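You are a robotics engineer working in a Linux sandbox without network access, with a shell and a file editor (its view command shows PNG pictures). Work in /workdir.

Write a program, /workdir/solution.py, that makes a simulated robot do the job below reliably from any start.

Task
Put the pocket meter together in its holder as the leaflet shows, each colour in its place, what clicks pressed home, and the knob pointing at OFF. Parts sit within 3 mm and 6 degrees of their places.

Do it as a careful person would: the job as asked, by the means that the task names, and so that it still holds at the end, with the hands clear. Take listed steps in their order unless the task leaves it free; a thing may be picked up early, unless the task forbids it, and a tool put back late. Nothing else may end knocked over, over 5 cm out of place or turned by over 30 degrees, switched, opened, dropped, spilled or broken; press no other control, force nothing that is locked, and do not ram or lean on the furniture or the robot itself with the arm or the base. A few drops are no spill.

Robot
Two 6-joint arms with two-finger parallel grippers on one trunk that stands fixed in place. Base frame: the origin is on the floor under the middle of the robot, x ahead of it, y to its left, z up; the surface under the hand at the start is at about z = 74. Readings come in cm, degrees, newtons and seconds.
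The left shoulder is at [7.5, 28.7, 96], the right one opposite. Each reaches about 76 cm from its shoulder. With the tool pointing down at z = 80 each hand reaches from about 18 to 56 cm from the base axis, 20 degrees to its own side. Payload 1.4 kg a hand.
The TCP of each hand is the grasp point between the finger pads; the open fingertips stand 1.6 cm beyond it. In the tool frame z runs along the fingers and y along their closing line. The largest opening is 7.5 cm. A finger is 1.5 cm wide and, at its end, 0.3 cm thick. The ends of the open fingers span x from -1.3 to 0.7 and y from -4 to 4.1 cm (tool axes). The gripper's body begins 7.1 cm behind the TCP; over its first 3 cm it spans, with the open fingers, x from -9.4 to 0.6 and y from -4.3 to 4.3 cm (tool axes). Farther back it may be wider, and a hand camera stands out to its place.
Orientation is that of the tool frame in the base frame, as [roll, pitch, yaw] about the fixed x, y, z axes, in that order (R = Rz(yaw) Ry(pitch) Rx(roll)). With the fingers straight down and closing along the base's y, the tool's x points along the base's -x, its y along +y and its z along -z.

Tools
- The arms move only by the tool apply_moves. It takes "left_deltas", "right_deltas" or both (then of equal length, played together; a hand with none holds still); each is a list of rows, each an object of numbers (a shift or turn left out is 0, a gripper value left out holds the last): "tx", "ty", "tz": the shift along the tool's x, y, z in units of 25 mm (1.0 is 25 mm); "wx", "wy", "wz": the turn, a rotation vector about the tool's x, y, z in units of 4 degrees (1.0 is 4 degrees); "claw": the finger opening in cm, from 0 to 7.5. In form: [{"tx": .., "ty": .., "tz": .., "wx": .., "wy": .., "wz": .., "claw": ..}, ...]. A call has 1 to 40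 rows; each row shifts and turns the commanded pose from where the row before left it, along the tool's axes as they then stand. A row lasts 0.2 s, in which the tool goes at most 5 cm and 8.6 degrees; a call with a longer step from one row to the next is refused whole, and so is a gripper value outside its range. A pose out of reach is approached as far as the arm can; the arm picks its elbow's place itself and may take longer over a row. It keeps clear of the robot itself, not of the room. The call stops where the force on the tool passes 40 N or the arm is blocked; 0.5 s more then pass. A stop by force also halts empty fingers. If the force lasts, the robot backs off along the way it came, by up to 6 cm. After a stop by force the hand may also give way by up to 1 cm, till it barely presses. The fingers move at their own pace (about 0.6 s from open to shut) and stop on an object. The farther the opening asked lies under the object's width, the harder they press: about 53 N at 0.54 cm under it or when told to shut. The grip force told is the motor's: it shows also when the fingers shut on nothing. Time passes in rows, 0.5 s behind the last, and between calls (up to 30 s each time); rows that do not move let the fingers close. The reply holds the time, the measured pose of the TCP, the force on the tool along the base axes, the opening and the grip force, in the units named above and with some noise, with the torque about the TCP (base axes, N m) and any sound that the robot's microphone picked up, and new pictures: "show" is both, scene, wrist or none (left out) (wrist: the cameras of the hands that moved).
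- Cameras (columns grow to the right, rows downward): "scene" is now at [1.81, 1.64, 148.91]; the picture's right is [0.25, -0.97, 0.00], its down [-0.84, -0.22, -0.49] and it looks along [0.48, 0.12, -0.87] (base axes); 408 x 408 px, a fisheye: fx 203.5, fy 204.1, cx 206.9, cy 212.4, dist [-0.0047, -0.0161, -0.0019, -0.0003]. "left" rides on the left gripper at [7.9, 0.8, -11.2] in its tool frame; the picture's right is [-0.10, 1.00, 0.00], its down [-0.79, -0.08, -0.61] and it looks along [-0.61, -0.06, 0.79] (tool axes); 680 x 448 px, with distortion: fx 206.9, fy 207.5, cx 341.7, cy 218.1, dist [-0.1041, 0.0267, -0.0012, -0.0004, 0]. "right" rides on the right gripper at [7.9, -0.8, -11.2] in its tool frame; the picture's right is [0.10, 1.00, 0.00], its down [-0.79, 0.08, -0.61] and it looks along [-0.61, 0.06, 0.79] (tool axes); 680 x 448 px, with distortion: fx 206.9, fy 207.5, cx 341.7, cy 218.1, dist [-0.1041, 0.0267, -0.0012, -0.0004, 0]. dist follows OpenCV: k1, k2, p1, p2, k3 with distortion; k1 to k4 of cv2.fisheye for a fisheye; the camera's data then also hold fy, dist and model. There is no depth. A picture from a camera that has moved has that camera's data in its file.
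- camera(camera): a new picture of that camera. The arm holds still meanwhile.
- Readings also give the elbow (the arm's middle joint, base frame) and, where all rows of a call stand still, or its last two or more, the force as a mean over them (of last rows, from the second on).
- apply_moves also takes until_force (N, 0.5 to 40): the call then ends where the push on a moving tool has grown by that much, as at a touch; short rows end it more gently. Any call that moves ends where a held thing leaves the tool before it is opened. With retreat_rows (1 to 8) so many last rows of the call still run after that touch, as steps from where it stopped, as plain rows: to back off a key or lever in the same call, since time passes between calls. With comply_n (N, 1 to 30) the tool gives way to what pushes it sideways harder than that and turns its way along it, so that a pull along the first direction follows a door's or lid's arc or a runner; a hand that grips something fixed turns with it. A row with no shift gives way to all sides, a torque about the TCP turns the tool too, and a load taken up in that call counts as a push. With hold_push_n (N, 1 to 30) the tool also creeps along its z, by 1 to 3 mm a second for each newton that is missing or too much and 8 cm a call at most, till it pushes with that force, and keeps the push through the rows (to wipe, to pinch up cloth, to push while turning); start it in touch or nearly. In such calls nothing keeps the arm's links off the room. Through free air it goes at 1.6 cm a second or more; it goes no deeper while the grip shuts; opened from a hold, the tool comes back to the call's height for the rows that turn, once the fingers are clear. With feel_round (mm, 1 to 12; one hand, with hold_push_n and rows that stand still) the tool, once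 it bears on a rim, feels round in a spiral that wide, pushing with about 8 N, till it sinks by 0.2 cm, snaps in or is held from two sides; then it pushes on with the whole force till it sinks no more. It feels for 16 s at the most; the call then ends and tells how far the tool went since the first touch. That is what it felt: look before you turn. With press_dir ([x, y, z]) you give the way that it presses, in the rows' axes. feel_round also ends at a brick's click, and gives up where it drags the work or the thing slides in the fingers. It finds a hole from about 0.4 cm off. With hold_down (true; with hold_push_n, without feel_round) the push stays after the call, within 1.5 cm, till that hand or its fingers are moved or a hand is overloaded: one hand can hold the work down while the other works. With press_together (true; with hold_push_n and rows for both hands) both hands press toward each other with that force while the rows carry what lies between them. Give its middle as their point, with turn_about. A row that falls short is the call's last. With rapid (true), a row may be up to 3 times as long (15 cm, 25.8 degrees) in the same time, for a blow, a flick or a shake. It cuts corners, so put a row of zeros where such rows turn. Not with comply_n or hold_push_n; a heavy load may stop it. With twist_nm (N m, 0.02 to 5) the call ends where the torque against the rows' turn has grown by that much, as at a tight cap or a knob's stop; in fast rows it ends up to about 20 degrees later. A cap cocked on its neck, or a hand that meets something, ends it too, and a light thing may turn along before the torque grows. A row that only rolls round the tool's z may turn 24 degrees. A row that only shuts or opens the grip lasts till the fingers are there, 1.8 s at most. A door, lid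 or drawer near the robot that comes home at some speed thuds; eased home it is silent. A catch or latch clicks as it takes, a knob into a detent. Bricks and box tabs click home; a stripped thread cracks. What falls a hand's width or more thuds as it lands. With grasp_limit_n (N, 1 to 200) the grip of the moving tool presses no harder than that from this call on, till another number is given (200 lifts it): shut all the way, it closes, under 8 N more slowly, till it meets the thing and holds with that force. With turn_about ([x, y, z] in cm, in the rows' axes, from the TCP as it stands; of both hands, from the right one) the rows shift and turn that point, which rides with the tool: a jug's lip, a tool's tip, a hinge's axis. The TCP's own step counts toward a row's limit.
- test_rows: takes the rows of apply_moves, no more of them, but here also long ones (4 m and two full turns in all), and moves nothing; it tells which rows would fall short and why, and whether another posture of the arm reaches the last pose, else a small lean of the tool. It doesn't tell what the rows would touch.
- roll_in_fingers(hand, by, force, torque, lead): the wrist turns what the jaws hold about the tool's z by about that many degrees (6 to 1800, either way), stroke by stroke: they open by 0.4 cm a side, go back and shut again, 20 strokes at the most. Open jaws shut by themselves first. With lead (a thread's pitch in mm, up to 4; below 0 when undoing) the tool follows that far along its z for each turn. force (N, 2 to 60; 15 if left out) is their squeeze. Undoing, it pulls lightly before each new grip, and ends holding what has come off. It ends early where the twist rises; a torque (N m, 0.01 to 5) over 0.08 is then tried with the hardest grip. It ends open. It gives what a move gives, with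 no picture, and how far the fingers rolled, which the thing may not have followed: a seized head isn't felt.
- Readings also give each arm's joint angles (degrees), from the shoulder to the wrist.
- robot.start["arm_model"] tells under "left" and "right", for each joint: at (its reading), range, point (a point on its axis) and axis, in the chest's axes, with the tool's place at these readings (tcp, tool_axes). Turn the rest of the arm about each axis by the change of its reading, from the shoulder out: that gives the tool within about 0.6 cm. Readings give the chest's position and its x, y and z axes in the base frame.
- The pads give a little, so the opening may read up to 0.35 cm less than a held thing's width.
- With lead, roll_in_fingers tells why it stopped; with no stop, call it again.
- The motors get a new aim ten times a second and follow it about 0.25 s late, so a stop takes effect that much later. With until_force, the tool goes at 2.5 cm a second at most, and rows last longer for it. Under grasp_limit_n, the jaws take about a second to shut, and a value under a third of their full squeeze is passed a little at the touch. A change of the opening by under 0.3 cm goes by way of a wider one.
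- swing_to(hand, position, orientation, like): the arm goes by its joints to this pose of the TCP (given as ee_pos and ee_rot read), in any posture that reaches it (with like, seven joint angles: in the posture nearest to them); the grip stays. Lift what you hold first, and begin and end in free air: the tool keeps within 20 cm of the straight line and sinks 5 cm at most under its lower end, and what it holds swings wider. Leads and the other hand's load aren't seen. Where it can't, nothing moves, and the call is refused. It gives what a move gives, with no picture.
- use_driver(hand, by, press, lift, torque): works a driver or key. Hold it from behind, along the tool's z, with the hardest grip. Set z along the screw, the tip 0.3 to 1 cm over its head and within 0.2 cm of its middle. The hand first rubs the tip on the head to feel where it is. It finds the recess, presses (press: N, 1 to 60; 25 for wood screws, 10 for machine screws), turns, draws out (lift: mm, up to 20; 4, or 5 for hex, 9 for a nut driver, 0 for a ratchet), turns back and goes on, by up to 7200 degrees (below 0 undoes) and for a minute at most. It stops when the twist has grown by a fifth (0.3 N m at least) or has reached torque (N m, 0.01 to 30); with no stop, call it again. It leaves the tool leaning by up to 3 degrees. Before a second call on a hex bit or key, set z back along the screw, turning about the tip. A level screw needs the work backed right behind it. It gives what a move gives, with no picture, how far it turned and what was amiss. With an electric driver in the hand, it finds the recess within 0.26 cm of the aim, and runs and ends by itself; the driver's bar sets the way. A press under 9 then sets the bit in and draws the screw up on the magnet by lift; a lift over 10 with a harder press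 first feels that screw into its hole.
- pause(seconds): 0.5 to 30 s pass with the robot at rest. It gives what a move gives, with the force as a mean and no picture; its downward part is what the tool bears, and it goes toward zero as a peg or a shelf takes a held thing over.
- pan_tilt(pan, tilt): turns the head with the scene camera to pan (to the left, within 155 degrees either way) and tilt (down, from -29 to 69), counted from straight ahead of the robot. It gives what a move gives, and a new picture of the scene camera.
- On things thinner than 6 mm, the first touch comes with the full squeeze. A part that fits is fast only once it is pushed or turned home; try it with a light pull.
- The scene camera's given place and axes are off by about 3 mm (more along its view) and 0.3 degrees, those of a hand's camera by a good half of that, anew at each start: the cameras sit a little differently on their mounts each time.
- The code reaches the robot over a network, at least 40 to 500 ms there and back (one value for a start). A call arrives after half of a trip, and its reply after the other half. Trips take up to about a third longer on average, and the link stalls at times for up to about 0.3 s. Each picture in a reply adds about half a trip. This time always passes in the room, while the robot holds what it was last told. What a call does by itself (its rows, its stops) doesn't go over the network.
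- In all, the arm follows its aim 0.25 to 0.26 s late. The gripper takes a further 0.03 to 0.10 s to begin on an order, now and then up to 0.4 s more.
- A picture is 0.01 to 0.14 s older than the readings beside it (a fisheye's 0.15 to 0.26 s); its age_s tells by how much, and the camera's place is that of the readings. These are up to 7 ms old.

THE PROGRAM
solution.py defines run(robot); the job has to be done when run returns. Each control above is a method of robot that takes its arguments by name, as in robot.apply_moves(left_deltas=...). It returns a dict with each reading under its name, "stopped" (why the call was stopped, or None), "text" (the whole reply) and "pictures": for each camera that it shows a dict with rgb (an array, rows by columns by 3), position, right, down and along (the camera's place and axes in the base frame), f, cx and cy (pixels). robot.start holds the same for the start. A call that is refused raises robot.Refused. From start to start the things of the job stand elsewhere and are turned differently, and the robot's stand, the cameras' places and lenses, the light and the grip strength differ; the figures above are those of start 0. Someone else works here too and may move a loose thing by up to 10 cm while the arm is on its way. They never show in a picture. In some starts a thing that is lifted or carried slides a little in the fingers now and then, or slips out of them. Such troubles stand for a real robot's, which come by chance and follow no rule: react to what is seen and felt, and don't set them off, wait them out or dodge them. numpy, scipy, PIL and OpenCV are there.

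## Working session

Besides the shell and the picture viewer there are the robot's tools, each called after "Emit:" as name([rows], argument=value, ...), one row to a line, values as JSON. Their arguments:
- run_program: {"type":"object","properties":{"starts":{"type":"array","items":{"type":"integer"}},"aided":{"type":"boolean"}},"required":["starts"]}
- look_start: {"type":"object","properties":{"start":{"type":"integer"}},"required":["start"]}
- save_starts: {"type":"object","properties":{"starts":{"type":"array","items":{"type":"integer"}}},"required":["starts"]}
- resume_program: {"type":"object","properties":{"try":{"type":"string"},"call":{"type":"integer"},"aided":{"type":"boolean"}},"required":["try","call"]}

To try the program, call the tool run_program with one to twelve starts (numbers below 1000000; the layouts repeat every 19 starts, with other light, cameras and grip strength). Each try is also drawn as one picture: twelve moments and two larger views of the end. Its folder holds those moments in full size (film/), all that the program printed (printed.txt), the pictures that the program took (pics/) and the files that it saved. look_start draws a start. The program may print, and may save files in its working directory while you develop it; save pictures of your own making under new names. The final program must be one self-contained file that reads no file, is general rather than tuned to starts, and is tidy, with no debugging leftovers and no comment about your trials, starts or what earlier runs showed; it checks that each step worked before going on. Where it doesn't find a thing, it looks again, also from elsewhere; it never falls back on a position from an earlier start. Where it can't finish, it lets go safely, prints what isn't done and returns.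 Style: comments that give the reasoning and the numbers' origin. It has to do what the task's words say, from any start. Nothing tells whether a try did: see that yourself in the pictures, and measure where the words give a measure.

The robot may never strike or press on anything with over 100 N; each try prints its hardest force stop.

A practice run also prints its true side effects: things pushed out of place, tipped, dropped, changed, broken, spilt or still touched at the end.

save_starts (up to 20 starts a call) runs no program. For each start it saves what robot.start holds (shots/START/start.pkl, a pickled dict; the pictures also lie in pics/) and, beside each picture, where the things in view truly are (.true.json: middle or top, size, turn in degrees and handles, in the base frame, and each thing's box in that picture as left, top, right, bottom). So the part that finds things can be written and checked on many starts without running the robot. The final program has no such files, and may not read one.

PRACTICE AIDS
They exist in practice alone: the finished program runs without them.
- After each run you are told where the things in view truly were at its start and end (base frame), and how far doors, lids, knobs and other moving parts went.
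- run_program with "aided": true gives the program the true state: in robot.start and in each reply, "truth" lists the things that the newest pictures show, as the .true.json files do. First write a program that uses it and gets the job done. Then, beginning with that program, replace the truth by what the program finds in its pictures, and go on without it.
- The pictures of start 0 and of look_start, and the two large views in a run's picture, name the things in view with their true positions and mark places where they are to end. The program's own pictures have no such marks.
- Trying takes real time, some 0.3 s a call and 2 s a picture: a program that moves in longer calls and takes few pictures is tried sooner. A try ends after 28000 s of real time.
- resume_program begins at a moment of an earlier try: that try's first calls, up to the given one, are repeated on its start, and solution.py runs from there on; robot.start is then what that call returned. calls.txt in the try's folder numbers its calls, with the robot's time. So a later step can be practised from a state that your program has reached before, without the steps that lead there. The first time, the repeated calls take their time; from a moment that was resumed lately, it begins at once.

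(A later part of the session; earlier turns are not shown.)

```bash
cd /workdir && sed -n 1,420p src/h_job.py
```

```text
# ---------------------------------------------------------------- the job

GRIP_FORCE = 25
HOVER = 1.2                 # fingertips that have come down to this height over their grip touch nothing yet
GAP = 0.7                   # degrees of shoulder, about 5 mm, left to go while a part is lined up
# Where to aim beside the seat, try by try, in the tool's axes: the camera is least sure along x.
SEEKING = ((0, 0), (0, 0), (0.09, 0), (-0.09, 0), (0, 0.07), (0, -0.07))


class Job:
    def __init__(self, robot):
        self.robot, self.bench = robot, Bench()
        self.arms = self.left, self.right = Arm(robot, 'left'), Arm(robot, 'right')
        self.active = self.plan = None

    # ---- getting about

    @staticmethod
    def parked(arm):
        """Out at the arm's own side, clear of the other arm and of the scene camera's view."""
        return hand((24, 48 * arm.sign, 98), 45 * arm.sign)

    def travel(self, arm, T, **options):
        """Up, across, and to a stop above T. After a move that fell short, the robot finds the way
        across by itself, higher by the 5 cm that it may sink."""
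        over = aloft(T, arm.bodies())
        if arm.astray:
            with contextlib.suppress(Interrupted):
                arm.through([raised(aloft(arm.place(), arm.bodies()), 5)])
            arm.swing(next((raised(over, by) for by in (5, 3) if arm.room(raised(over, by)) > 0), over))
        up = aloft(arm.place(), arm.bodies())
        arm.through([up] * int(norm(gap(up, arm.place())) > 0.3) + [over], **options)

    def use(self, arm):
        if self.active not in (arm, None):
            self.travel(self.active, self.parked(self.active))
        self.active = arm
        return arm

    def view_from(self, arm, point, distance):
        """Looks at a point on the table, or as nearly at it as the arm reaches."""
        towards = np.r_[(point - shoulder(arm.sign))[:2], 0]
        yaw = 0.5 * np.degrees(np.arctan2(towards[1], towards[0]))
        for back, lean in itertools.product(range(0, 30, 4), (10, 15, 20, 25, 30, 35, 5, 0, -5)):
            T = hand(point - back * towards / norm(towards), yaw, lean) @ pose((0, 0, -distance))
            if arm.room(T) > 8 and self.bench.clearance(apply(T, HAND_POINTS)) > 3:
                with contextlib.suppress(Interrupted, self.robot.Refused):      # wherever the hand gets to, it sees something
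                    self.travel(self.use(arm), T, claw=7.5)
                return self.bench.look(self.active)
        return None

    # ---- finding things

    def survey(self):
        bench = self.bench
        for arm in self.arms:
            arm.swing(self.parked(arm))
        for pan, tilt in ((12, 60), (12, 48), (-10, 60), (35, 60)):
            if bench.furnish(View(self.robot.pan_tilt(pan=pan, tilt=tilt)['pictures']['scene'])):
                break
        if not all(name in bench.things for name in FURNITURE):
            raise Failure('the holder or a parts board is nowhere to be seen')
        for arm, support, names in ((self.left, 'tray', ON_TRAY), (self.right, 'mat', ON_MAT)):
            middle = apply(bench[support].T, (0, 0, 1))
            # The first picture shows the holder too, and so teaches the arm where it truly is.
            self.view_from(arm, (middle + bench['holder'].T[:3, 3]) / 2, 20)
            for shift in (0, -6, 6):
                view = self.view_from(arm, middle + (shift, 0, 0), 15)
                for name in names:
                    if view and bench.trust(name) < 1.15:
                        bench.find(view, name, middle, 12.5 if support == 'mat' else 8)
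                if min(bench.trust(name) for name in names) >= 1.15:
                    break

    def search(self, name):
        """Looks for a part from above its last place, and then from above all the others."""
        bench = self.bench
        home = bench['tray' if name in ON_TRAY else 'mat'].T
        spots = [bench[name].T[:3, 3] * (1, 1, 0) + (0, 0, TABLE + 1)] if name in bench.things else []
        spots += [apply(home, (x, 0, 1)) for x in (0, -7, 7)] + [apply(bench['holder'].T, (x, 0, 1)) for x in (0, -14)]
        for spot in spots:
            view = self.view_from(self.left if spot[1] > 4 else self.right, spot, 13)
            if bench.trust(name) or view and bench.find(view, name, spot, 12):
                return
        raise Failure('it is nowhere to be seen')

    # ---- taking a part

    def pick(self, name):
        """Takes a part up, and sets the plan for it."""
        bench, shunned = self.bench, []
        for _ in range(7):
            if not bench.trust(name):
                self.search(name)
            plan = self.plan = make_plan(bench, self.arms, name, shunned)
            planned = {thing.name: thing.T for thing in bench.loose()}
            log('PLAN', name, plan.final, plan.info)  #DBG
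            arm = self.use(plan.arm)
            self.travel(arm, bench[name].T @ plan.H, claw=plan.opening)
            if self.reach_for(name, plan, planned) and self.grasp(name, plan):
                return
            if self.undisturbed(name, planned):
                shunned.append(plan.grip[:2])
        raise Failure('it could not be gripped')

    def undisturbed(self, name, planned):
        """Whether the part and its neighbours still lie as they did for the plan."""
        bench = self.bench
        if not bench.trust(name):
            return False
        near = [thing for thing in bench.loose() if norm(gap(thing.T, bench[name].T)[:2]) < 6]
        return all(thing.name in planned and norm(gap(thing.T, planned[thing.name]) * (1, 1, 1, 0.05, 0.05, 0.05)) < 0.5
                   for thing in near)

    def reach_for(self, name, plan, planned):
        """Brings the open fingers down round the part."""
        bench, arm = self.bench, plan.arm
        for height, pace in ((HOVER, 2.0), (0, 0.6)):
            if not (bench.look(arm) and self.undisturbed(name, planned)):
                return False
            arm.through([bench[name].T @ pose((0, 0, height)) @ plan.H], pace)
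        T = bench[name].T @ plan.H
        log('  down', gap(arm.place(), T))  #DBG
        if gap(arm.place(), T)[2] > 0.4:        # a finger has landed on something
            return False
        arm.trim(T, np.eye(4), 0.1, 30 if name in ROUND else 2, rise=0.08)
        log('  trimmed', gap(arm.place(), T))  #DBG
        return True

    def grasp(self, name, plan):
        """Shuts the fingers, and measures the part in them while it still lies."""
        bench, arm, part = self.bench, plan.arm, PARTS[name]
        arm.snapped = False     # a part that has entered its seat may click as the fingers set it square
        arm.claw(0, grasp_limit_n=GRIP_FORCE)
        log('  shut', arm.width, plan.width, arm.reply[arm.side + '_grip_force'])  #DBG
        lying = bench[name].T
        if not plan.width - 0.3 < arm.width < plan.width + 0.2:
            arm.claw(plan.opening)
            return False
        H = plan.H
        if len(part.widths) > 4:        # a round grip leaves the part's turn as it is
            H = flat(*part.point, yaw_of(inv(lying) @ arm.place() @ inv(H))) @ inv(pose(part.point)) @ H
        # The pads centre the part and set it square; it keeps its place along them.
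        slip = gap(inv(arm.place()) @ lying @ H, np.eye(4)) * (1, 0, 1, 0, 1, 0)
        arm.held, arm.grip = bench.things.pop(name), nudge(np.eye(4), slip) @ inv(H)
        view = bench.look(arm)
        if view:
            before = arm.grip  #DBG
            arm.grip = bench.fit_load(view, arm, (0.06, 0.02, 0.03, 0.5, 1, 2 if name == 'board' else 0.5)).T
            log('  grip', 'slip', slip, 'fit', gap(arm.grip, before), 'dz', gap(arm.load(), lying))  #DBG
        if not plan.entered:
            arm.through([pose(lying[:3, 2] * 1.5) @ arm.place()], 0.6)
        return True

    # ---- putting it down

    def watch_load(self, plan, push=0):
        """Looks at the seat, and whether the part still lies in the fingers as it did. Gives its pose."""
        bench, arm = self.bench, plan.arm
        if arm.width < plan.width - 0.3:
            raise Dropped('the fingers are empty')
        view = bench.look(arm, push)
        if not view:
            return raised(arm.load(), 0.025 * push)
        # Weight and push slide a part up or down. Only a big one in free air shows its distance and
        # tilt as well; given that freedom, a small or half hidden one would fit in many a wrong pose.
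        along, tilt = (0.02, 1) if push else (0.15, 6) if arm.held.shape.radius > 1.8 else (0.04, 1.5)
        steady = bench.fit_load(view, arm, (0.02, 0.01, 0.01, 0.2, 0.3, 0.5))
        slid = bench.fit_load(view, arm, (along, 0.02, 0.4, 0.5, tilt, 3))
        log('  load', steady.score, gap(steady.T, arm.grip), slid.score, gap(slid.T, arm.grip), 'SLID' * (slid.score > max(1.2 * steady.score, 0.45)))  #DBG
        arm.grip = (slid if slid.score > max(1.2 * steady.score, 0.45) else steady).T
        return view.T @ inv(arm.mount) @ arm.grip

    def goal(self, name, plan):
        part = PARTS[name]
        return self.bench[part.base].T @ part.seat @ plan.spin if plan.final else plan.goal

    def within_reach(self, name, plan):
        """Whether the arm still gets to the goal; a part that has turned in the fingers may forbid it."""
        return plan.arm.room(self.goal(name, plan) @ inv(plan.arm.grip)) > -2

    def line_up(self, name, plan, offset):
        """Brings the load to where a turn of the shoulder alone takes it into the mouth of its seat.
        The seats forgive about 1 mm; the demands ease as the tries go on."""
        arm = plan.arm
        for slack in np.linspace(1, 2, 6) * (1 if plan.final else 2):
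            if not self.within_reach(name, plan):
                return False
            heading = 30 if name in ROUND else np.degrees(0.04 * slack / arm.held.shape.radius)
            mouth = pose(offset) @ raised(self.goal(name, plan), plan.target.entry)
            turns, shifts = arm.turns_to(mouth, arm.grip, heading)
            if abs(turns[LIFT] - GAP - 0.1) > 0.5 or np.abs(turns[PITCH:]).max() > 1.5:
                arm.through([arm.place(arm.joints(mouth @ inv(arm.grip)) - GAP * ONLY_LIFT)], 2.0)
            elif turns[ROLL] or shifts[PITCH:].max() > 0.05 * slack:
                arm.trim(mouth, arm.grip, 0.035 * slack, heading)
            else:
                return True
            self.watch_load(plan)
        return arm.turns_to(mouth, arm.grip, 30)[1][PITCH:].max() < 0.2

    def insert(self, name, plan, offset):
        """One try at the seat; tells whether the part went in."""
        arm, part = plan.arm, PARTS[name]
        if not self.line_up(name, plan, offset):
            return False
        goal, arm.snapped = pose(offset) @ self.goal(name, plan), False
        home = arm.sink(goal, plan.target.entry, 3 if plan.final else 1)
        log('  in', gap(arm.load(), goal), arm.reply[arm.side + '_contact_force'], arm.width, arm.snapped)  #DBG
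        if not plan.final:
            return gap(arm.load(), goal)[2] < 0.35 + 0.15 * arm.held.shape.radius
        # Spring clips bear this light push nearly as high up as the rim does; a firmer one will tell.
        if gap(arm.load(), goal)[2] > part.mouth + 0.15 * part.snags:
            return False
        return self.press_home(name, plan, home) if part.catch else self.height(name, plan, 3) < 0.17

    def height(self, name, plan, push):
        """How high the load stands over its seat under a push; the camera sees past the arm's bending."""
        seen, goal = self.watch_load(plan, push), self.goal(name, plan)
        log('  height', gap(seen, goal)[2])  #DBG
        return min(gap(seen, goal)[2], gap(plan.arm.load(), goal)[2] + 0.12 + 0.025 * push)

    def press_home(self, name, plan, about):
        """Presses harder and harder till a click is heard; a part that may snag is also shoved to
        and fro under little weight. Gives up only if the part is on the rim or has slid out of its
        seat: a pull on one that is inside would lift what it sits on."""
        arm, part = plan.arm, PARTS[name]
        if arm.snapped:
            return True
        axis = self.bench[part.base].T[:3, 0]
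        for down, along in [(7, 0), (12, 0), (17, 0)] + [(3, 6), (17, 1), (3, -6), (17, -1)] * part.snags + [(22, 0)]:
            if arm.snapped or down > part.catch:
                break
            if down < 7:
                arm.ease()
            arm.press(about, down * DOWN + along * axis)
            log(f'  press{down}', gap(arm.load(), self.goal(name, plan)), arm.reply[arm.side + '_contact_force'], arm.width, arm.snapped)  #DBG
            # A shove bends the hand aside by up to 0.6 cm; any more, and the part has gone along.
            if not arm.snapped and norm(gap(arm.load(), self.goal(name, plan))[:2]) > 1.0:
                arm.ease()
                return False
            if down == 7 and not (arm.snapped or plan.entered) and self.height(name, plan, down) > part.mouth:
                return False
        arm.ease()
        return True

    def put(self, name, plan):
        """Takes the held part to its goal and leaves it there. Tells whether it got there."""
        arm = plan.arm
        if plan.entered:
            home = arm.joints(raised(arm.place(), gap(self.goal(name, plan), arm.load())[2]))
            if self.press_home(name, plan, home) or not self.withdraw(name, plan):
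                self.release(name, plan)
                return True
            plan.entered = False
        self.travel(arm, self.goal(name, plan) @ inv(arm.grip))
        self.watch_load(plan)
        for x, y in SEEKING:
            if not self.within_reach(name, plan):
                break
            tool = arm.place()
            if self.insert(name, plan, (x * tool[:3, 0] + y * tool[:3, 1]) * (1, 1, 0)) or not self.withdraw(name, plan):
                self.release(name, plan)
                return True
        return False

    def withdraw(self, name, plan):
        """Lifts the load off its seat for a new try. If what it sits on comes along, the load
        was in after all: then both go back down, and the answer is no."""
        arm, base, before = plan.arm, PARTS[name].base, self.goal(name, plan)
        lay = self.bench[base].T
        arm.through([raised(arm.place(), max(0, before[2, 3] + plan.target.entry + 0.7 - arm.load()[2, 3]))], 1.0)
        self.watch_load(plan)
        if gap(self.goal(name, plan), before)[2] < 0.25:
            return True
        log('CAME ALONG', name, gap(self.goal(name, plan), before))  #DBG
        back = nudge(arm.load(), gap(before, self.goal(name, plan)) * (1, 1, 1, 0, 0, 0))
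        arm.press(arm.sink(back, 0, 3), 7 * DOWN)
        arm.ease()
        self.bench[base].T = lay
        self.watch_load(plan)
        return False

    def let_go(self, arm):
        """Enters the load as lying where the hand has it."""
        thing, thing.T = arm.held, arm.load()
        arm.held, self.bench.things[thing.name] = None, thing
        thing.spread = np.diag(np.square(LYING))
        return thing

    def release(self, name, plan):
        """Opens as far as the neighbours allow, draws back, and looks whether the part sits."""
        bench, arm, part = self.bench, plan.arm, PARTS[name]
        H = inv(plan.target.T) @ pose(gap(self.goal(name, plan), arm.load())[:3]) @ arm.place()
        spare = next((s for s in (1.0, 0.7, 0.45) if plan.target.squeeze(H, plan.width + s) <= 3), 0.3)
        thing = self.let_go(arm)
        thing.T, thing.seated, thing.clicked = self.goal(name, plan), plan.final, arm.snapped
        if plan.final:
            thing.spread = np.diag(np.square((0.06, 0.06, 0.06, 0.5, 0.5, 1e-3 if name in ROUND else 1.5)))
        arm.claw(plan.width + spare)
        arm.through([raised(arm.place(), 1.5), raised(arm.place(), 3.5)], 1.0)
        view = bench.look(arm)
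        sure = arm.snapped or not part.catch
        if plan.final and view:
            self.check_seat(view, name, sure)
        # No click: a finger may have been in the way, so it gets one more press with the freest grip.
        # Not every click is heard, though; after that second press the picture alone decides.
        if not (sure or plan.entered):
            bench[name].seated = False

    def check_seat(self, view, name, sure=True):
        """Counts a part as loose if a picture shows it better off its seat, or not at all. It has to
        show that clearly where touch said otherwise, and by 3 mm; after a click by twice that."""
        thing, seat = self.bench[name], seat_of(self.bench, name)
        home, seen = Thing(name, seat, (0.04, 0.04, 0.04, 0.3, 0.3, 1)), Thing(name, thing.T, (0.1, 0.1, 0.3, 4, 4, 4))
        for guess in (home, seen):
            adjust(view, [guess], self.bench.but(name), rounds=((5, 3), (2, 2)))
        log('SEAT', name, self.active.snapped, home.score, home.points, gap(home.T, seat), seen.score, gap(seen.T, seat))  #DBG
        far, better = (0.6, 0.1) if thing.clicked else (0.3, 0.1) if sure else (0.2, 0.04)
        if apart(seen, seat) > far and seen.score > max(home.score + better, 0.4):
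            log('NOT SEATED', name)  #DBG
            thing.T, thing.spread, thing.seated = seen.T, np.diag(np.square(LEANING)), False
        elif home.points > 25 and home.score < 0.25:
            log('NOT SEATED, missing', name)  #DBG
            thing.seated, thing.missed = False, True

    # ---- the whole

    def fit(self, name):
        """Gets a part home, and starts anew from wherever it is when that goes wrong."""
        for _ in range(12):
            if self.bench.seated(name):
                return
            try:
                if not self.active.held:
                    self.restore(PARTS[name].base)
                    self.pick(name)
                if not self.put(name, self.plan):
                    log('BACK', name)  #DBG
                    self.plan.set_aside(self.bench)
            except (Interrupted, self.robot.Refused) as trouble:
                log('INTERRUPTED', name, trouble)  #DBG
                if isinstance(trouble, Dropped) and self.active.held:
                    self.let_go(self.active).missed = True
        if not self.bench.seated(name):
            raise Failure('it would not go home')

    def restore(self, name):
        """Seats a part anew that has been knocked out of place, unless the rotor covers its handle."""
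        bench = self.bench
        if unseated(bench, name) and not (name == 'board' and bench.seated('rotor')):
            log('RESTORE', name, gap(bench[name].T, seat_of(bench, name)))  #DBG
            riders = [other for other, part in PARTS.items()
                      if part.base == name and other in bench.things and (bench.seated(other) or entered(bench, other))]
            bench[name].seated = False
            self.fit(name)
            for other in riders:
                bench[other].T = seat_of(bench, other)

    def inspect(self):
        """A last look from above at the front shell and at what sits on it, the knob's arrow included."""
        bench = self.bench
        view = self.view_from(self.active, bench['front shell'].T[:3, 3], 8)
        for name, part in PARTS.items():
            if view and 'front shell' in (name, part.base):
                self.check_seat(view, name)

    def retire(self):
        """Sets down what is still held, where it was taken, and takes the hands away."""
        arm = self.active
        with contextlib.suppress(Interrupted, self.robot.Refused):
            if arm and arm.held:
                self.travel(arm, self.plan.source.T @ inv(arm.grip))
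                arm.through([self.plan.source.T @ inv(arm.grip)], 0.6, until_force=8)
        with contextlib.suppress(Interrupted, self.robot.Refused):
            if arm and arm.held:
                arm.claw(arm.width + 0.6)
                self.let_go(arm)
            self.use(None)


def run(robot):
    job = Job(robot)
    step = 'looking round'
    try:
        job.survey()
        for step in PARTS:
            job.fit(step)
        job.inspect()
        for step in PARTS:
            if PARTS[step].base == 'front shell':
                job.fit(step)
    except (Failure, Interrupted, robot.Refused) as trouble:
        print(f'Stopped at {step}: {trouble}.')
    job.retire()
    missing = [name for name in PARTS if not job.bench.seated(name)]
    print('Not in place: ' + ', '.join(missing) + '.' if missing else 'The meter is together, with the knob at OFF.')
```

```bash
cd /workdir && cat src/a_head.py src/f_bench.py
```

```text
import contextlib
import copy
import itertools
import re

import cv2
import numpy as np
from scipy.linalg import block_diag
from scipy.ndimage import gaussian_filter1d
from scipy.spatial import ConvexHull
from scipy.spatial.transform import Rotation


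# ---------------------------------------------------------------- poses (4 x 4; cm and degrees)

def pose(xyz=(0, 0, 0), turn=(0, 0, 0)):
    """A pose from a shift and a rotation vector."""
    T = np.eye(4)
    T[:3, :3] = cv2.Rodrigues(np.radians(np.asarray(turn, float)))[0]
    T[:3, 3] = xyz
    return T


def flat(x, y, z, yaw=0.0):
    return pose((x, y, z), (0, 0, yaw))


def inv(T):
    out = np.eye(4)
    out[:3, :3] = T[:3, :3].T
    out[:3, 3] = -T[:3, :3].T @ T[:3, 3]
    return out


def apply(T, points):
    return np.asarray(points, float) @ T[:3, :3].T + T[:3, 3]


def rotvec(R):
    return np.degrees(Rotation.from_matrix(R[:3, :3]).as_rotvec())


def gap(T, ref):
    """How T lies from ref: shift and rotation vector, both along the common frame's axes."""
    return np.r_[T[:3, 3] - ref[:3, 3], rotvec(T[:3, :3] @ ref[:3, :3].T)]


def nudge(T, step):
    """The inverse of gap: T shifted, and turned about its own origin."""
    out = pose(T[:3, 3] + step[:3], step[3:])
    out[:3, :3] = out[:3, :3] @ T[:3, :3]
    return out


def yaw_of(T):
    return np.degrees(np.arctan2(T[1, 0] - T[0, 1], T[0, 0] + T[1, 1]))


def tilt_of(T):
    return np.degrees(np.arccos(np.clip(T[2, 2], -1, 1)))


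def wrap(angle, period=360.0):
    return (angle + period / 2) % period - period / 2


def norm(v):
    return float(np.linalg.norm(v))


# ---------------------------------------------------------------- what lies where

LYING = (0.3, 0.3, 0.02, 0.3, 0.3, 10)                  # doubt about a new pose on a known support
LEANING = (0.3, 0.3, 0.1, 2.5, 2.5, 10)                 # and on an uneven one
CREEP = np.diag(np.square((0.01, 0.01, 0.001, 0.01, 0.01, 0.1)))       # added between two pictures


class Failure(Exception):
    """A step can't be done."""


def upright_turns(name):
    period = 15 if name in ROUND else 180 if name in TWO_WAY else 360
    return [flat(0, 0, 0, yaw) for yaw in range(0, period, 15)]


def heights(bodies, points, sense=1):
    """The top of the bodies over points, or (sense -1) their underside; infinite beside them."""
    eye = np.r_[points.mean(0)[:2], TABLE + sense * 3000]
    rays = np.c_[points[:, :2], np.full(len(points), TABLE)] - eye
    rays /= np.linalg.norm(rays, axis=1)[:, None]
    return eye[2] + rays[:, 2] * cast(bodies, eye, rays)[0]


def underside(shape, T):
    steps = np.arange(-shape.radius, shape.radius, max(0.15, shape.radius / 25))
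    points = apply(T, shape.middle) + np.stack(np.meshgrid(steps, steps, [0]), -1).reshape(-1, 3)
    points[:, 2] = heights([(shape, T)], points, -1)
    return points[np.isfinite(points[:, 2])]


def lift_to_rest(shape, T, bodies):
    """By how much a shape must rise to rest on the bodies; it takes the lowest place within 2 mm."""
    points = underside(shape, T)
    return min((heights(bodies, points + (x, y, 0)).clip(TABLE) - points[:, 2]).max()
               for x in (-0.2, 0, 0.2) for y in (-0.2, 0, 0.2))


def tip_to_rest(shape, T, bodies):
    """A pose tipped as weight tips the shape on the bodies: till it lies on that facet of their
    convex hull which is under its middle."""
    points, middle = underside(shape, T), apply(T, shape.middle)
    points[:, 2] = heights(bodies, points).clip(TABLE) - points[:, 2]
    facets = ConvexHull(np.vstack([points, np.r_[middle[:2], points[:, 2].min() - 1]])).equations
    facets = facets[facets[:, 2] > 0.5]
    normal = facets[np.argmax((facets[:, :2] @ middle[:2] + facets[:, 3]) / facets[:, 2]), :3]
    return pose(middle, np.degrees(np.cross(normal, DOWN))) @ pose(-middle) @ T


class Bench:
    """The things on the table. Its frame is the base frame as the scene camera places the holder."""

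    def __init__(self):
        self.things = {'table': Thing('table', flat(40, 0, TABLE))}

    def __getitem__(self, name):
        return self.things[name]

    def but(self, *names):
        return [thing for name, thing in self.things.items() if name not in names and not thing.missed]

    def find_furniture(self, view, name, centre, reach):
        """Holder, parts boards and leaflet stand on the table and roughly face the robot."""
        shape, others = SHAPES[name], self.but(name)
        turns = [flat(0, 0, 0, yaw) for yaw in range(-30, 31, 6)]
        for merit, T in hunt(view, bodies_of(others), shape, turns, np.r_[centre[:2], TABLE + shape.middle[2]], reach)[:1]:
            thing = Thing(name, T, (1, 1, 1e-3, 1e-3, 1e-3, 5))
            adjust(view, [thing], others, rounds=((4, 3), (2, 2)))
            log('furniture', name, merit, thing.score, thing.T[:3, 3], yaw_of(thing.T))  #DBG
            if thing.score > 0.4:
                # The scene camera is good to some 3 mm and a degree between neighbouring things.
                thing.spread = np.diag(np.square((0.3, 0.3, 1e-3, 1e-3, 1e-3, 1.5)))
                self.things[name] = thing

    def furnish(self, view):
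        """Enters the furniture that a picture of the scene camera shows; tells whether that is all."""
        view.balance(bodies_of(self.but()), np.array([40, 20, TABLE]))
        if 'holder' not in self.things:
            self.find_furniture(view, 'holder', np.array([45, 8]), 22)
        if 'holder' in self.things:
            holder = self['holder']
            holder.spread, self['table'].T = 1e-6 * np.eye(6), holder.T
            # The parts boards lie to the holder's right and left, and the leaflet stands behind it.
            for name, side, reach in (('mat', (-3, -17, 0), 12), ('tray', (-3, 17, 0), 12), ('leaflet', (29, 4, 0), 20)):
                if name not in self.things:
                    self.find_furniture(view, name, apply(holder.T, side), reach)
        return all(name in self.things for name in FURNITURE + ('leaflet',))

    def trust(self, name):
        return self[name].trust if name in self.things and not self[name].missed else 0.0

    def seated(self, name):
        return name in self.things and self[name].seated

    def clearance(self, points):
        """How far some points keep from all things, at least."""
        return min((apply(inv(thing.T), points) @ thing.shape.hull[:, :3].T + thing.shape.hull[:, 3]).max(1).min()
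                   for thing in self.things.values())

    def loose(self):
        return [thing for thing in self.but() if thing.name in ON_MAT + ON_TRAY and not thing.seated]

    def set_down(self, view, name, T, tipping=False):
        """Moves a pose along the line of sight until the part rests on what stands fast."""
        shape = SHAPES[name]
        fast = bodies_of(self.but(name, *[thing.name for thing in self.loose()]))
        T = tip_to_rest(shape, T, fast) if tipping else T
        for _ in range(3):
            sight = apply(T, shape.middle) - view.T[:3, 3]
            T = pose(sight * lift_to_rest(shape, T, fast) / sight[2]) @ T
        return T

    def find(self, view, name, centre, reach):
        """Searches a picture for a part within reach of a point on the table, and enters it."""
        shape, others = SHAPES[name], self.but(name)
        loose = bodies_of([thing for thing in self.loose() if thing.name != name])
        home = self['tray' if name in ON_TRAY else 'mat']
        found = []
        for merit, T in hunt(view, bodies_of(others), shape, upright_turns(name), np.r_[centre[:2], home.T[2, 3] + 0.8 + shape.middle[2]], reach):
            # Off its own parts board a find has to be twice as clear.
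            at_home = (np.abs(apply(inv(home.T), T[:3, 3])) < home.shape.size / 2)[:2].all()
            found.append((merit if at_home else merit / 2, T))
        tried = []
        for merit, T in sorted(found, key=lambda entry: -entry[0])[:20]:
            if len(tried) == 5 or merit < 0.55 * max([m for m, _ in tried], default=0):
                break
            T = self.set_down(view, name, T)
            sight = apply(T, shape.middle) - view.T[:3, 3]
            if cast(loose, view.T[:3, 3], sight[None] / norm(sight))[2][0] < 0 \
                    and all(norm(gap(T, t.T)[:2]) > 0.6 or abs(gap(T, t.T)[5]) > 25 for _, t in tried):
                tried.append((merit, Thing(name, T, LYING)))
                # Half a step between two turns puts the ends of a long part some 10 px off.
                adjust(view, [tried[-1][1]], others, rounds=((12, 8),) * (name in ON_TRAY) + ((4, 3), (2, 2)))
        if not tried:
            log('find', name, 'nothing')  #DBG
            return False
        merit, best = max(tried, key=lambda entry: entry[1].score + entry[0])
        best = self.settle(view, best)
        log('find', name, 'merit', merit, 'score', best.score, best.points, best.T[:3, 3], yaw_of(best.T), tilt_of(best.T), np.round([(m, t.score) for m, t in tried], 2).tolist())  #DBG
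        best.trust = best.score + merit
        if best.score < 0.5 or best.trust < max(0.8, self.trust(name)):
            return False
        self.things[name] = best
        return True

    def settle(self, view, best):
        """Tries whether a part leans on something, or lies the other way round."""
        name, others, thing = best.name, self.but(best.name), best
        if name in ON_MAT and name not in FUSES and best.points > 60 and (best.score < 0.7 or tilt_of(best.T) > 3):
            for reaches in ((6, 4), (4, 3), (3, 2)):
                thing = Thing(name, self.set_down(view, name, thing.T, tipping=True), LEANING)
                adjust(view, [thing], others, rounds=(reaches,))
            log('  tipped', name, best.score, thing.score, tilt_of(thing.T), rotvec(thing.T @ flat(0, 0, 0, -yaw_of(thing.T))), apply(thing.T, thing.shape.middle))  #DBG
            if thing.score > best.score + (0.1 if tilt_of(best.T) < 3 else -0.1):
                best = thing
        if name not in ROUND + TWO_WAY:
            flipped = best.T @ flat(*2 * best.shape.middle[:2], 0, 180)
            around = apply(best.T, best.shape.points)
            if misfit(view, bodies_of(others) + [(best.shape, flipped)], around) < misfit(view, bodies_of(others + [best]), around):
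                best = Thing(name, flipped, LYING if tilt_of(flipped) < 3 else LEANING)
                adjust(view, [best], others, rounds=((4, 3), (2, 2)))
        return best

    def align(self, view):
        """Coarse: moves the view so that the furniture appears where it stands."""
        best, start = (-1, view.T), view.T
        for name in sorted(FURNITURE, key=lambda name: norm(self[name].T[:3, 3] - start[:3, 3]))[:2]:
            view.T, thing = start, self[name]
            for _, T in hunt(view, bodies_of([self['table']]), thing.shape, [flat(0, 0, 0, yaw_of(thing.T) + a) for a in range(-12, 13, 4)],
                             apply(thing.T, thing.shape.middle), 7)[:1]:
                view.T = thing.T @ inv(T) @ start
                copies = [Thing(name, self[name].T, (0.2, 0.2, 1e-3, 1e-3, 1e-3, 1)) for name in FURNITURE]
                adjust(view, copies, self.but(*FURNITURE), (view.T, np.diag(np.square((2, 2, 2, 4, 4, 4)))), ((12, 8), (5, 3)))
                best = max(best, (mean_score(copies), view.T), key=lambda entry: entry[0])
        view.T = best[1]

    def look(self, arm, push=0):
        """Takes a picture with a hand's camera and corrects the arm and the things in view. A push
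        bends the arm by about 0.25 mm a newton, which it must not learn."""
        view = arm.picture()
        view.T, spread = camera = raised(view.T, 0.025 * push), view.spread + bool(push) * np.diag(np.square(2 * REST))
        view.balance(bodies_of(self.but()), apply(arm.place(), (0, 0, 4)) * (1, 1, 0) + (0, 0, TABLE))
        near = [thing for thing in self.but('table', 'leaflet')
                if norm(thing.T[:3, 3] - view.T[:3, 3]) < 24 + 2 * thing.shape.radius]
        # How far the picture may lie from what is expected, in pixels at 20 cm.
        doubt = view.focal[0] * np.sqrt(np.trace(spread[:3, :3]) / 400 + np.radians(1) ** 2 * np.trace(spread[3:, 3:]))
        fits = []
        for coarse in (doubt > 10, doubt <= 10):
            view.T, copies = camera[0], [copy.copy(thing) for thing in near]
            for thing in copies:
                thing.spread = thing.spread + CREEP * (thing.name != 'holder')
            if coarse:
                self.align(view)
            adjust(view, copies, self.but(*[thing.name for thing in near]), camera,
                   ((9, 6), (4, 3), (2, 2)) if doubt > 3 else ((5, 3), (2, 2)))
            fits.append((mean_score([thing for thing in copies if thing.name in FURNITURE or thing.seated]), view.T, view.spread, copies))
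            log('look', arm.side, 'doubt', doubt, 'score', fits[-1][0], 'off', gap(view.T @ inv(arm.mount), camera[0] @ inv(arm.mount)), {t.name: (round(t.score, 2), t.points) for t in copies if t.score < 0.55 and t.points > 9})  #DBG
            if fits[-1][0] > 0.62:      # a right fit shows three quarters of the edges or so
                break
        score, view.T, view.spread, copies = max(fits, key=lambda fit: fit[0])
        if score < 0.4:
            return None
        self.things.update({thing.name: thing for thing in copies})
        if not push:
            arm.learn(view)
        self.review(view, [thing for thing in copies if thing.name not in FURNITURE], arm.place()[:3, 3])
        return view

    def review(self, view, things, tcp):
        """Looks for parts that are not where they were: first nudged, then moved by up to 11 cm.
        Under the fingers' shade white looks like grey, so there a part stays unless it shows elsewhere."""
        for old in things:
            if old.score > 0.5 or old.points < max(25, 15 * old.shape.radius):       # a sliver tells nothing
                continue
            if old.seated:
                thing = Thing(old.name, old.T, (0.1, 0.1, 0.2, 2, 2, 2))
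                adjust(view, [thing], self.but(old.name), rounds=((5, 3), (2, 2)))
                log('review seated', old.name, old.score, thing.score, gap(thing.T, old.T))  #DBG
                if thing.score > max(0.5, old.score + 0.15):
                    old.T, old.spread = thing.T, thing.spread
                continue
            thing = Thing(old.name, old.T, LYING if tilt_of(old.T) < 3 else LEANING)
            adjust(view, [thing], self.but(old.name), rounds=((7, 4), (3, 2)))
            thing = self.settle(view, thing)
            log('review', old.name, old.score, thing.score, gap(thing.T, old.T))  #DBG
            if thing.score > max(0.55, old.score + 0.1):
                thing.trust, self.things[old.name] = old.trust, thing
            elif old.score < 0.33:
                old.missed = True
                self.find(view, old.name, old.T[:3, 3], 11)
                old.missed = norm(apply(old.T, old.shape.middle) - tcp) > 4

    def fit_load(self, view, arm, sigma):
        """Measures the held part against the camera, with a doubt `sigma` along level axes: x along
        the pads, y across them and z upright. Gives it as a thing in the tool's frame."""
        tool, riders = view.T @ inv(arm.mount), view.riders
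        thing = Thing(arm.held.name, tool @ arm.grip)
        level = np.c_[np.cross(tool[:3, 1], DOWN), tool[:3, 1], DOWN]
        axes = block_diag(level, level)
        thing.spread = axes @ np.diag(np.square(sigma)) @ axes.T
        view.riders = riders[:3]
        # The fingers leave a quarter to a half of the light between them; 3 cm away all is back.
        darkest = min(0.2 + 0.07 * arm.width, 0.45)
        view.shade = lambda points: np.interp(apply(inv(tool), points)[:, 0], (0, 1, 3), (darkest, 0.58, 1))
        adjust(view, [thing], self.but(), rounds=((6, 4), (3, 2), (2,)) if max(sigma) > 3 else ((3, 2), (2,)))
        view.riders, view.shade, thing.T = riders, None, inv(tool) @ thing.T
        return thing


def mean_score(things):
    return sum(thing.score * thing.points for thing in things) / max(sum(thing.points for thing in things), 30)
```

```bash
cd /workdir && cat src/b_solids.py src/c_models.py
```

```text
# ---------------------------------------------------------------- shapes made of convex solids

class Solid:
    """The convex hull of some points, with a colour. A solid that is not `traced` only hides and
    backs other things; its own edges are not used for measuring."""

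    def __init__(self, points, colour, traced=True):
        self.points = np.asarray(points, float)
        self.colour = np.asarray(colour, float)
        hull = ConvexHull(self.points)
        self.planes = hull.equations[np.unique(hull.equations.round(5) + 0.0, axis=0, return_index=True)[1]]
        self.middle = (self.points.min(0) + self.points.max(0)) / 2
        self.radius = np.linalg.norm(self.points - self.middle, axis=1).max()
        normals = hull.equations[:, :3]
        self.edges = [np.r_[self.points[face[k - 1]], self.points[face[k - 2]], normals[i], normals[j]]
                      for i, face in enumerate(hull.simplices) for k, j in enumerate(hull.neighbors[i])
                      if traced and j > i and normals[i] @ normals[j] < 0.9995]


def box(x0, x1, y0, y1, z0, z1, colour, traced=True):
    return Solid([(x, y, z) for x in (x0, x1) for y in (y0, y1) for z in (z0, z1)], colour, traced)


def slab(x, y, long, wide, z0, z1, colour, traced=True):
    return box(x - long / 2, x + long / 2, y - wide / 2, y + wide / 2, z0, z1, colour, traced)


def round_(x, y, profile, colour, traced=True, frame=np.eye(4)):
    """A solid of revolution about z from (diameter, height) pairs; 24 sides are round to 0.4 %."""
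    a = np.radians(np.arange(0, 360, 15))
    rings = [np.c_[x + 0.503 * d * np.cos(a), y + 0.503 * d * np.sin(a), np.full(24, z)] for d, z in profile]
    return Solid(apply(frame, np.vstack(rings)), colour, traced)


def disc(x, y, diameter, z0, z1, colour, traced=True, frame=np.eye(4)):
    return round_(x, y, [(diameter, z0), (diameter, z1)], colour, traced, frame)


class Shape:
    def __init__(self, solids):
        self.solids = solids
        self.edges = np.array([e for s in solids for e in s.edges]).reshape(-1, 4, 3)
        self.owner = np.array([i for i, s in enumerate(solids) for _ in s.edges], int)  #DBG
        self.points = np.vstack([s.points for s in solids])
        self.size = np.ptp(self.points, axis=0)
        self.middle = self.points.min(0) + self.size / 2
        self.radius = np.linalg.norm(self.points - self.middle, axis=1).max()
        self.middles = np.array([s.middle for s in solids])
        self.radii = np.array([s.radius for s in solids])
        self.hull = Solid(self.points, (0, 0, 0), False).planes


def cast(bodies, eye, rays, shade=None):
    """Follows unit rays from the eye into (shape, pose) bodies: distance, colour and body hit.
    shade tells for points on the first body what share of the light they get at most."""
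    depth = np.full(len(rays), np.inf)
    colour = np.full((len(rays), 3), np.nan)
    which = np.full(len(rays), -1)
    for index, (shape, T) in enumerate(bodies):
        origin, local = apply(inv(T), eye), rays @ T[:3, :3]
        towards = shape.middles - origin
        reach = (towards ** 2).sum(1) - shape.radii ** 2
        near = towards @ local.T > np.where(reach > 0, np.sqrt(np.abs(reach)), -np.inf)[:, None]
        for solid, mask in zip(shape.solids, near):
            ids = np.flatnonzero(mask)
            if not len(ids):
                continue
            slope = solid.planes[:, :3] @ local[ids].T + 1e-12
            t = -(solid.planes[:, :3] @ origin + solid.planes[:, 3])[:, None] / slope
            entries = np.where(slope < 0, t, -np.inf)
            entry = entries.max(0)
            hit = (entry > 0) & (entry < np.where(slope > 0, t, np.inf).min(0)) & (entry < depth[ids])
            ids = ids[hit]
            up = solid.planes[entries[:, hit].argmax(0), :3] @ T[2, :3]
            # The light comes from above: upright faces show at about 0.6 of a level one's value.
            light = 0.6 + 0.4 * np.maximum(up, -0.3)
            if shade and index == 0:
                light = np.minimum(light, shade(eye + rays[ids] * entry[hit, None]))
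            colour[ids] = solid.colour * light[:, None]
            depth[ids], which[ids] = entry[hit], index
    return depth, colour, which


# ---------------------------------------------------------------- the things
# Sizes are those of the kit, measured in close pictures. Each thing's frame lies in the middle of
# its underside, with its axes as in the finished meter: x to the display's end, y to the left.

TABLE = 74.0
BLUE, GREY, SLATE, STEEL = (100, 124, 138), (144, 146, 142), (105, 110, 104), (165, 167, 170)
PURPLE, CREAM, GREEN, PALE_GREEN = (76, 63, 110), (200, 195, 177), (50, 118, 52), (140, 155, 131)
BLACK, WHITE, RED, ORANGE = (48, 49, 49), (222, 220, 216), (175, 50, 44), (213, 138, 58)
YELLOW, GOLD, BRASS, PAPER = (202, 160, 52), (170, 160, 85), (160, 145, 100), (250, 250, 240)
DULL_WHITE = (170, 170, 158)
SIDES = (-1, 1)
RING = (2.0, -5.55)
FILM = 0.004        # the thickness given to print and paint


def ring(x, y, outer, inner, z, colour, ground):
    return [disc(x, y, outer, z, z + FILM, colour), disc(x, y, inner, z, z + 1.5 * FILM, ground)]


def bore(x, y, diameter, z, colour):
    """A hole, as the dark spot that it makes in the face at z."""
    return disc(x, y, diameter, z, z + 2 * FILM, 0.4 * np.array(colour))


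def fence(x0, x1, half, thick, z0, z1, colour):
    """Four walls, given by their outer faces."""
    return [box(x0, x1, s * half, s * (half - thick), z0, z1, colour) for s in SIDES] \
        + [box(x, x + s * thick, -half, half, z0, z1, colour) for x, s in ((x0, 1), (x1, -1))]


def bevelled(x0, x1, y0, y1, z0, z1, bevel, colour):
    corners = [(x, y, z) for x in ((x0, 1), (x1, -1)) for y in ((y0, 1), (y1, -1)) for z in ((z0, 1), (z1, -1))]
    return Solid([[v + s * bevel * (k != free) for k, (v, s) in enumerate(corner)]
                  for corner in corners for free in range(3)], colour)


def holder_shape():
    """The holder with the back shell in it; its frame lies on the table."""
    plate, floor = 0.5, 0.81
    solids = [slab(0, 0, 18.12, 9.92, 0, plate, STEEL), slab(0, 0, 16.3, 5.9, plate, floor, PURPLE)]
    solids += fence(-8.2, 8.2, 3.0, 0.3, plate, 2.8, PURPLE)
    solids += fence(-7.9, 7.9, 2.7, 0.18, floor, 3.05, PURPLE)
    for s in SIDES:
        solids += [box(x0, x1, s * 3.05, s * 3.74, plate, 1.49, CREAM)
                   for x0, x1 in ((-8.95, -6.24), (-1.2, 1.2), (6.24, 8.95))]
        solids += [box(s * 8.25, s * 8.95, y0, y1, plate, 1.49, CREAM)
                   for y0, y1 in ((-3.05, -1.44), (-0.8, 0.8), (1.44, 3.05))]
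        solids += [box(x - 0.51, x + 0.51, s * 1.81, s * 2.6, floor, 2.62, PURPLE) for x in (-7.2, 1.4, 7.2)]
        solids += [box(x - 0.1, x + 0.1, s * 1.41, s * 2.6, floor, 1.49, PURPLE) for x in (-4.52, -1.48)]
        solids += [part for t in SIDES for part in ring(t * 5.24, s * 4.4, 0.77, 0.46, plate, BLACK, STEEL)]
        solids += [slab(-3.0 + s * 0.62, -2.04, 0.55, 0.45, floor, floor + FILM, CREAM)]
    solids += [slab(-3.0, 0.26, 2.32, 4.02, floor, floor + FILM, CREAM),
               slab(-3.0, 0.26, 2.32 - 0.25, 4.02 - 0.25, floor, floor + 2 * FILM, PURPLE)]
    return Shape(solids)


def board_shape():
    top = 0.16
    solids = [slab(0, 0, 15.33, 4.95, 0, top, GREEN),
              slab(-3.4, 0, 1.16, 0.63, top, 0.34, BLACK),
              round_(0.6, 0, [(0.68, top), (0.68, 1.0), (0.56, 1.11)], SLATE)]
    solids += fence(2.76, 5.63, 2.45, 0.17, top, 0.51, WHITE)
    for k, (outer, inner) in enumerate(((3.03, 2.74), (2.4, 2.13), (1.81, 1.48))):
        solids += ring(0.6, 0, outer, inner, top + k * FILM, GOLD, GREEN)
    for s, colour in ((1, WHITE), (-1, ORANGE)):
        solids += [slab(6.6, s * 1.3, 0.94, 0.94, top, 0.91, BLACK),
                   disc(6.6, s * 1.3, 0.37, 0.91, 1.51, SLATE),
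                   slab(-3.39, s * 1.3, 1.42, 1.23, top, top + FILM, colour),
                   disc(-6.58, s * 1.31, 0.56, top, 2.6, YELLOW), bore(-6.58, s * 1.31, 0.31, 2.6, BLACK)]
        for t in SIDES:
            x = -3.39 + t * 1.29
            solids += [slab(x, s * 1.3, 0.6, 0.71, top, 0.56, BRASS),
                       slab(-3.39 + t * 1.74, s * 1.3, 0.1, 0.59, top, 0.98, BRASS)]
            solids += [slab(x, s * 1.3 + u * 0.44, 0.6, 0.12, top, 1.12, BRASS) for u in SIDES]
    return Shape(solids)


def front_shape():
    top = 1.8
    solids = [slab(0, 0, 16.4, 6.0, 0, top, CREAM), bore(0.58, 0, 0.85, top, BLACK),
              box(3.35, 5.0, -1.85, 1.85, top, top + FILM, BLACK, False),
              disc(2.29, 0, 0.3, top, top + FILM, RED)]
    for s, colour in ((1, BLACK), (-1, RED)):
        solids += ring(-6.6, s * 1.3, 2.17, 1.72, top, colour, CREAM)
        solids += [bore(-6.6, s * 1.3, 0.85, top, BLACK), bore(6.58, s * 1.3, 1.19, top, BLACK)]
    return Shape(solids)


def mat_shape():
    """The grey parts board, with the fuses' cradles and the ring that the knob stands in."""
    top = 0.8
    solids = [bevelled(-11.5, 11.5, -9.2, 9.2, -0.2, top, 0.13, GREY)]
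    for x, y in itertools.product((-9.4, -7.0), (2.0, 6.0)):
        solids += [slab(x, y, 0.48, 1.16, top, top + 0.76, BLACK)]
        solids += [slab(x, y + s * 0.47, 0.44, 0.22, top, top + 1.17, BLACK, False) for s in SIDES]
    solids += [Solid([apply(flat(*RING, 0, a + b), (r, 0, z)) for b in (0, 30) for r in (0.52, 1.0) for z in (top, top + 0.76)],
                     BLACK) for a in range(0, 360, 30)]
    return Shape(solids)


def tray_shape():
    """The black parts board; the circuit board lies on two rails."""
    return Shape([bevelled(-10, 10, -7.6, 7.6, -0.2, 0.8, 0.13, BLACK)]
                 + [slab(s * 4.0, -4.5, 0.8, 4.0, 0.8, 1.8, BLACK, False) for s in SIDES])


def fuse_shape(colour):
    lying = pose((0, 0, 0.31), (0, 90, 0))
    return Shape([disc(0, 0, 0.6, -1.0, 1.0, colour, frame=lying)]
                 + [disc(0, 0, 0.6, s * 1.0, s * 1.6, STEEL, frame=lying) for s in SIDES])


def battery_shape():
    """Its terminals point to -y."""
    return Shape([bevelled(-1.31, 1.31, -1.14, 2.45, 0, 1.68, 0.13, RED),
                  bevelled(-1.31, 1.31, -2.03, -1.14, 0, 1.68, 0.13, BLACK)]
                 + [disc(s * 0.6, 0, 0.58, 2.0, 2.45, STEEL, frame=pose((0, 0, 0.85), (90, 0, 0))) for s in SIDES])


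def button_shape(colour):
    return Shape([round_(0, 0, [(1.08, 0), (1.08, 1.21), (0.81, 1.38)], colour)])


def collar_shape(colour):
    return Shape([disc(0, 0, 1.56, 0, 0.98, colour), bore(0, 0, 0.97, 0.98, colour)])


def knob_shape():
    """The arrow points along x."""
    top = 2.18
    return Shape([round_(0, 0, [(0.55, 0), (0.75, 0.12), (0.75, 0.68)], PURPLE), disc(0, 0, 2.88, 0.68, 1.08, PURPLE),
                  bevelled(-1.4, 1.4, -0.45, 0.45, 0.9, top, 0.17, PURPLE),
                  Solid([(x, y, z) for x, y in ((1.31, 0), (0.29, 0.29), (0.29, -0.29)) for z in (top, top + FILM)], WHITE)])


# A shut finger's sections at tip, knee and root, in the tool's frame: z, x from, x to, y from, y to.
FINGER = np.array([(1.5, -0.62, 0.59, 0.0, 0.27), (-1.14, -2.9, 0.57, 0.06, 0.75), (-5.99, -5.49, 0.53, 0.37, 2.81)])


def finger_shape(side):
    return Shape([Solid([(x, side * y, z) for z, x0, x1, y0, y1 in pair for x in (x0, x1) for y in (y0, y1)], BLACK)
                  for pair in (FINGER[:2], FINGER[1:])])


SHAPES = {
    1: finger_shape(1), -1: finger_shape(-1),
    'palm': Shape([box(-9.4, 0.9, -6.5, 6.5, -12.0, -6.0, BLACK, False)]),
    'table': Shape([box(-24, 40, -29.5, 80, -3, 0, BLUE, False)]),
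    'leaflet': Shape([Solid([(x, s * 21.2, z) for x, z in ((-8.3, 0), (8.3, 0), (0, 26.6)) for s in SIDES], PAPER)]),
    'holder': holder_shape(), 'mat': mat_shape(), 'tray': tray_shape(),
    'battery': battery_shape(), 'board': board_shape(), 'front shell': front_shape(), 'knob': knob_shape(),
    'white fuse': fuse_shape(WHITE), 'orange fuse': fuse_shape(ORANGE),
    'white button': button_shape(WHITE), 'black button': button_shape(BLACK),
    'black collar': collar_shape(BLACK), 'red collar': collar_shape(RED),
    'rotor': Shape([disc(0, 0, 3.17, 0, 0.36, YELLOW), disc(0, 0, 1.55, 0.36, 1.32, YELLOW), bore(0, 0, 0.97, 1.32, YELLOW)]),
    'display': Shape([slab(0, 0, 2.4, 4.4, 0, 1.16, DULL_WHITE), slab(0, 0, 2.26, 4.3, 1.16, 1.39, PALE_GREEN)]),
}
FURNITURE = ('holder', 'mat', 'tray')
ON_TRAY = ('board', 'front shell')
# Big things come first, so that a small one is not seen in a piece of a big one of its colour.
ON_MAT = ('battery', 'rotor', 'knob', 'display', 'orange fuse', 'white fuse', 'black collar', 'red collar',
          'black button', 'white button')
ROUND = ('rotor', 'black collar', 'red collar', 'black button', 'white button')
FUSES = ('orange fuse', 'white fuse')
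TWO_WAY = ('display',) + FUSES      # the same after half a turn
```

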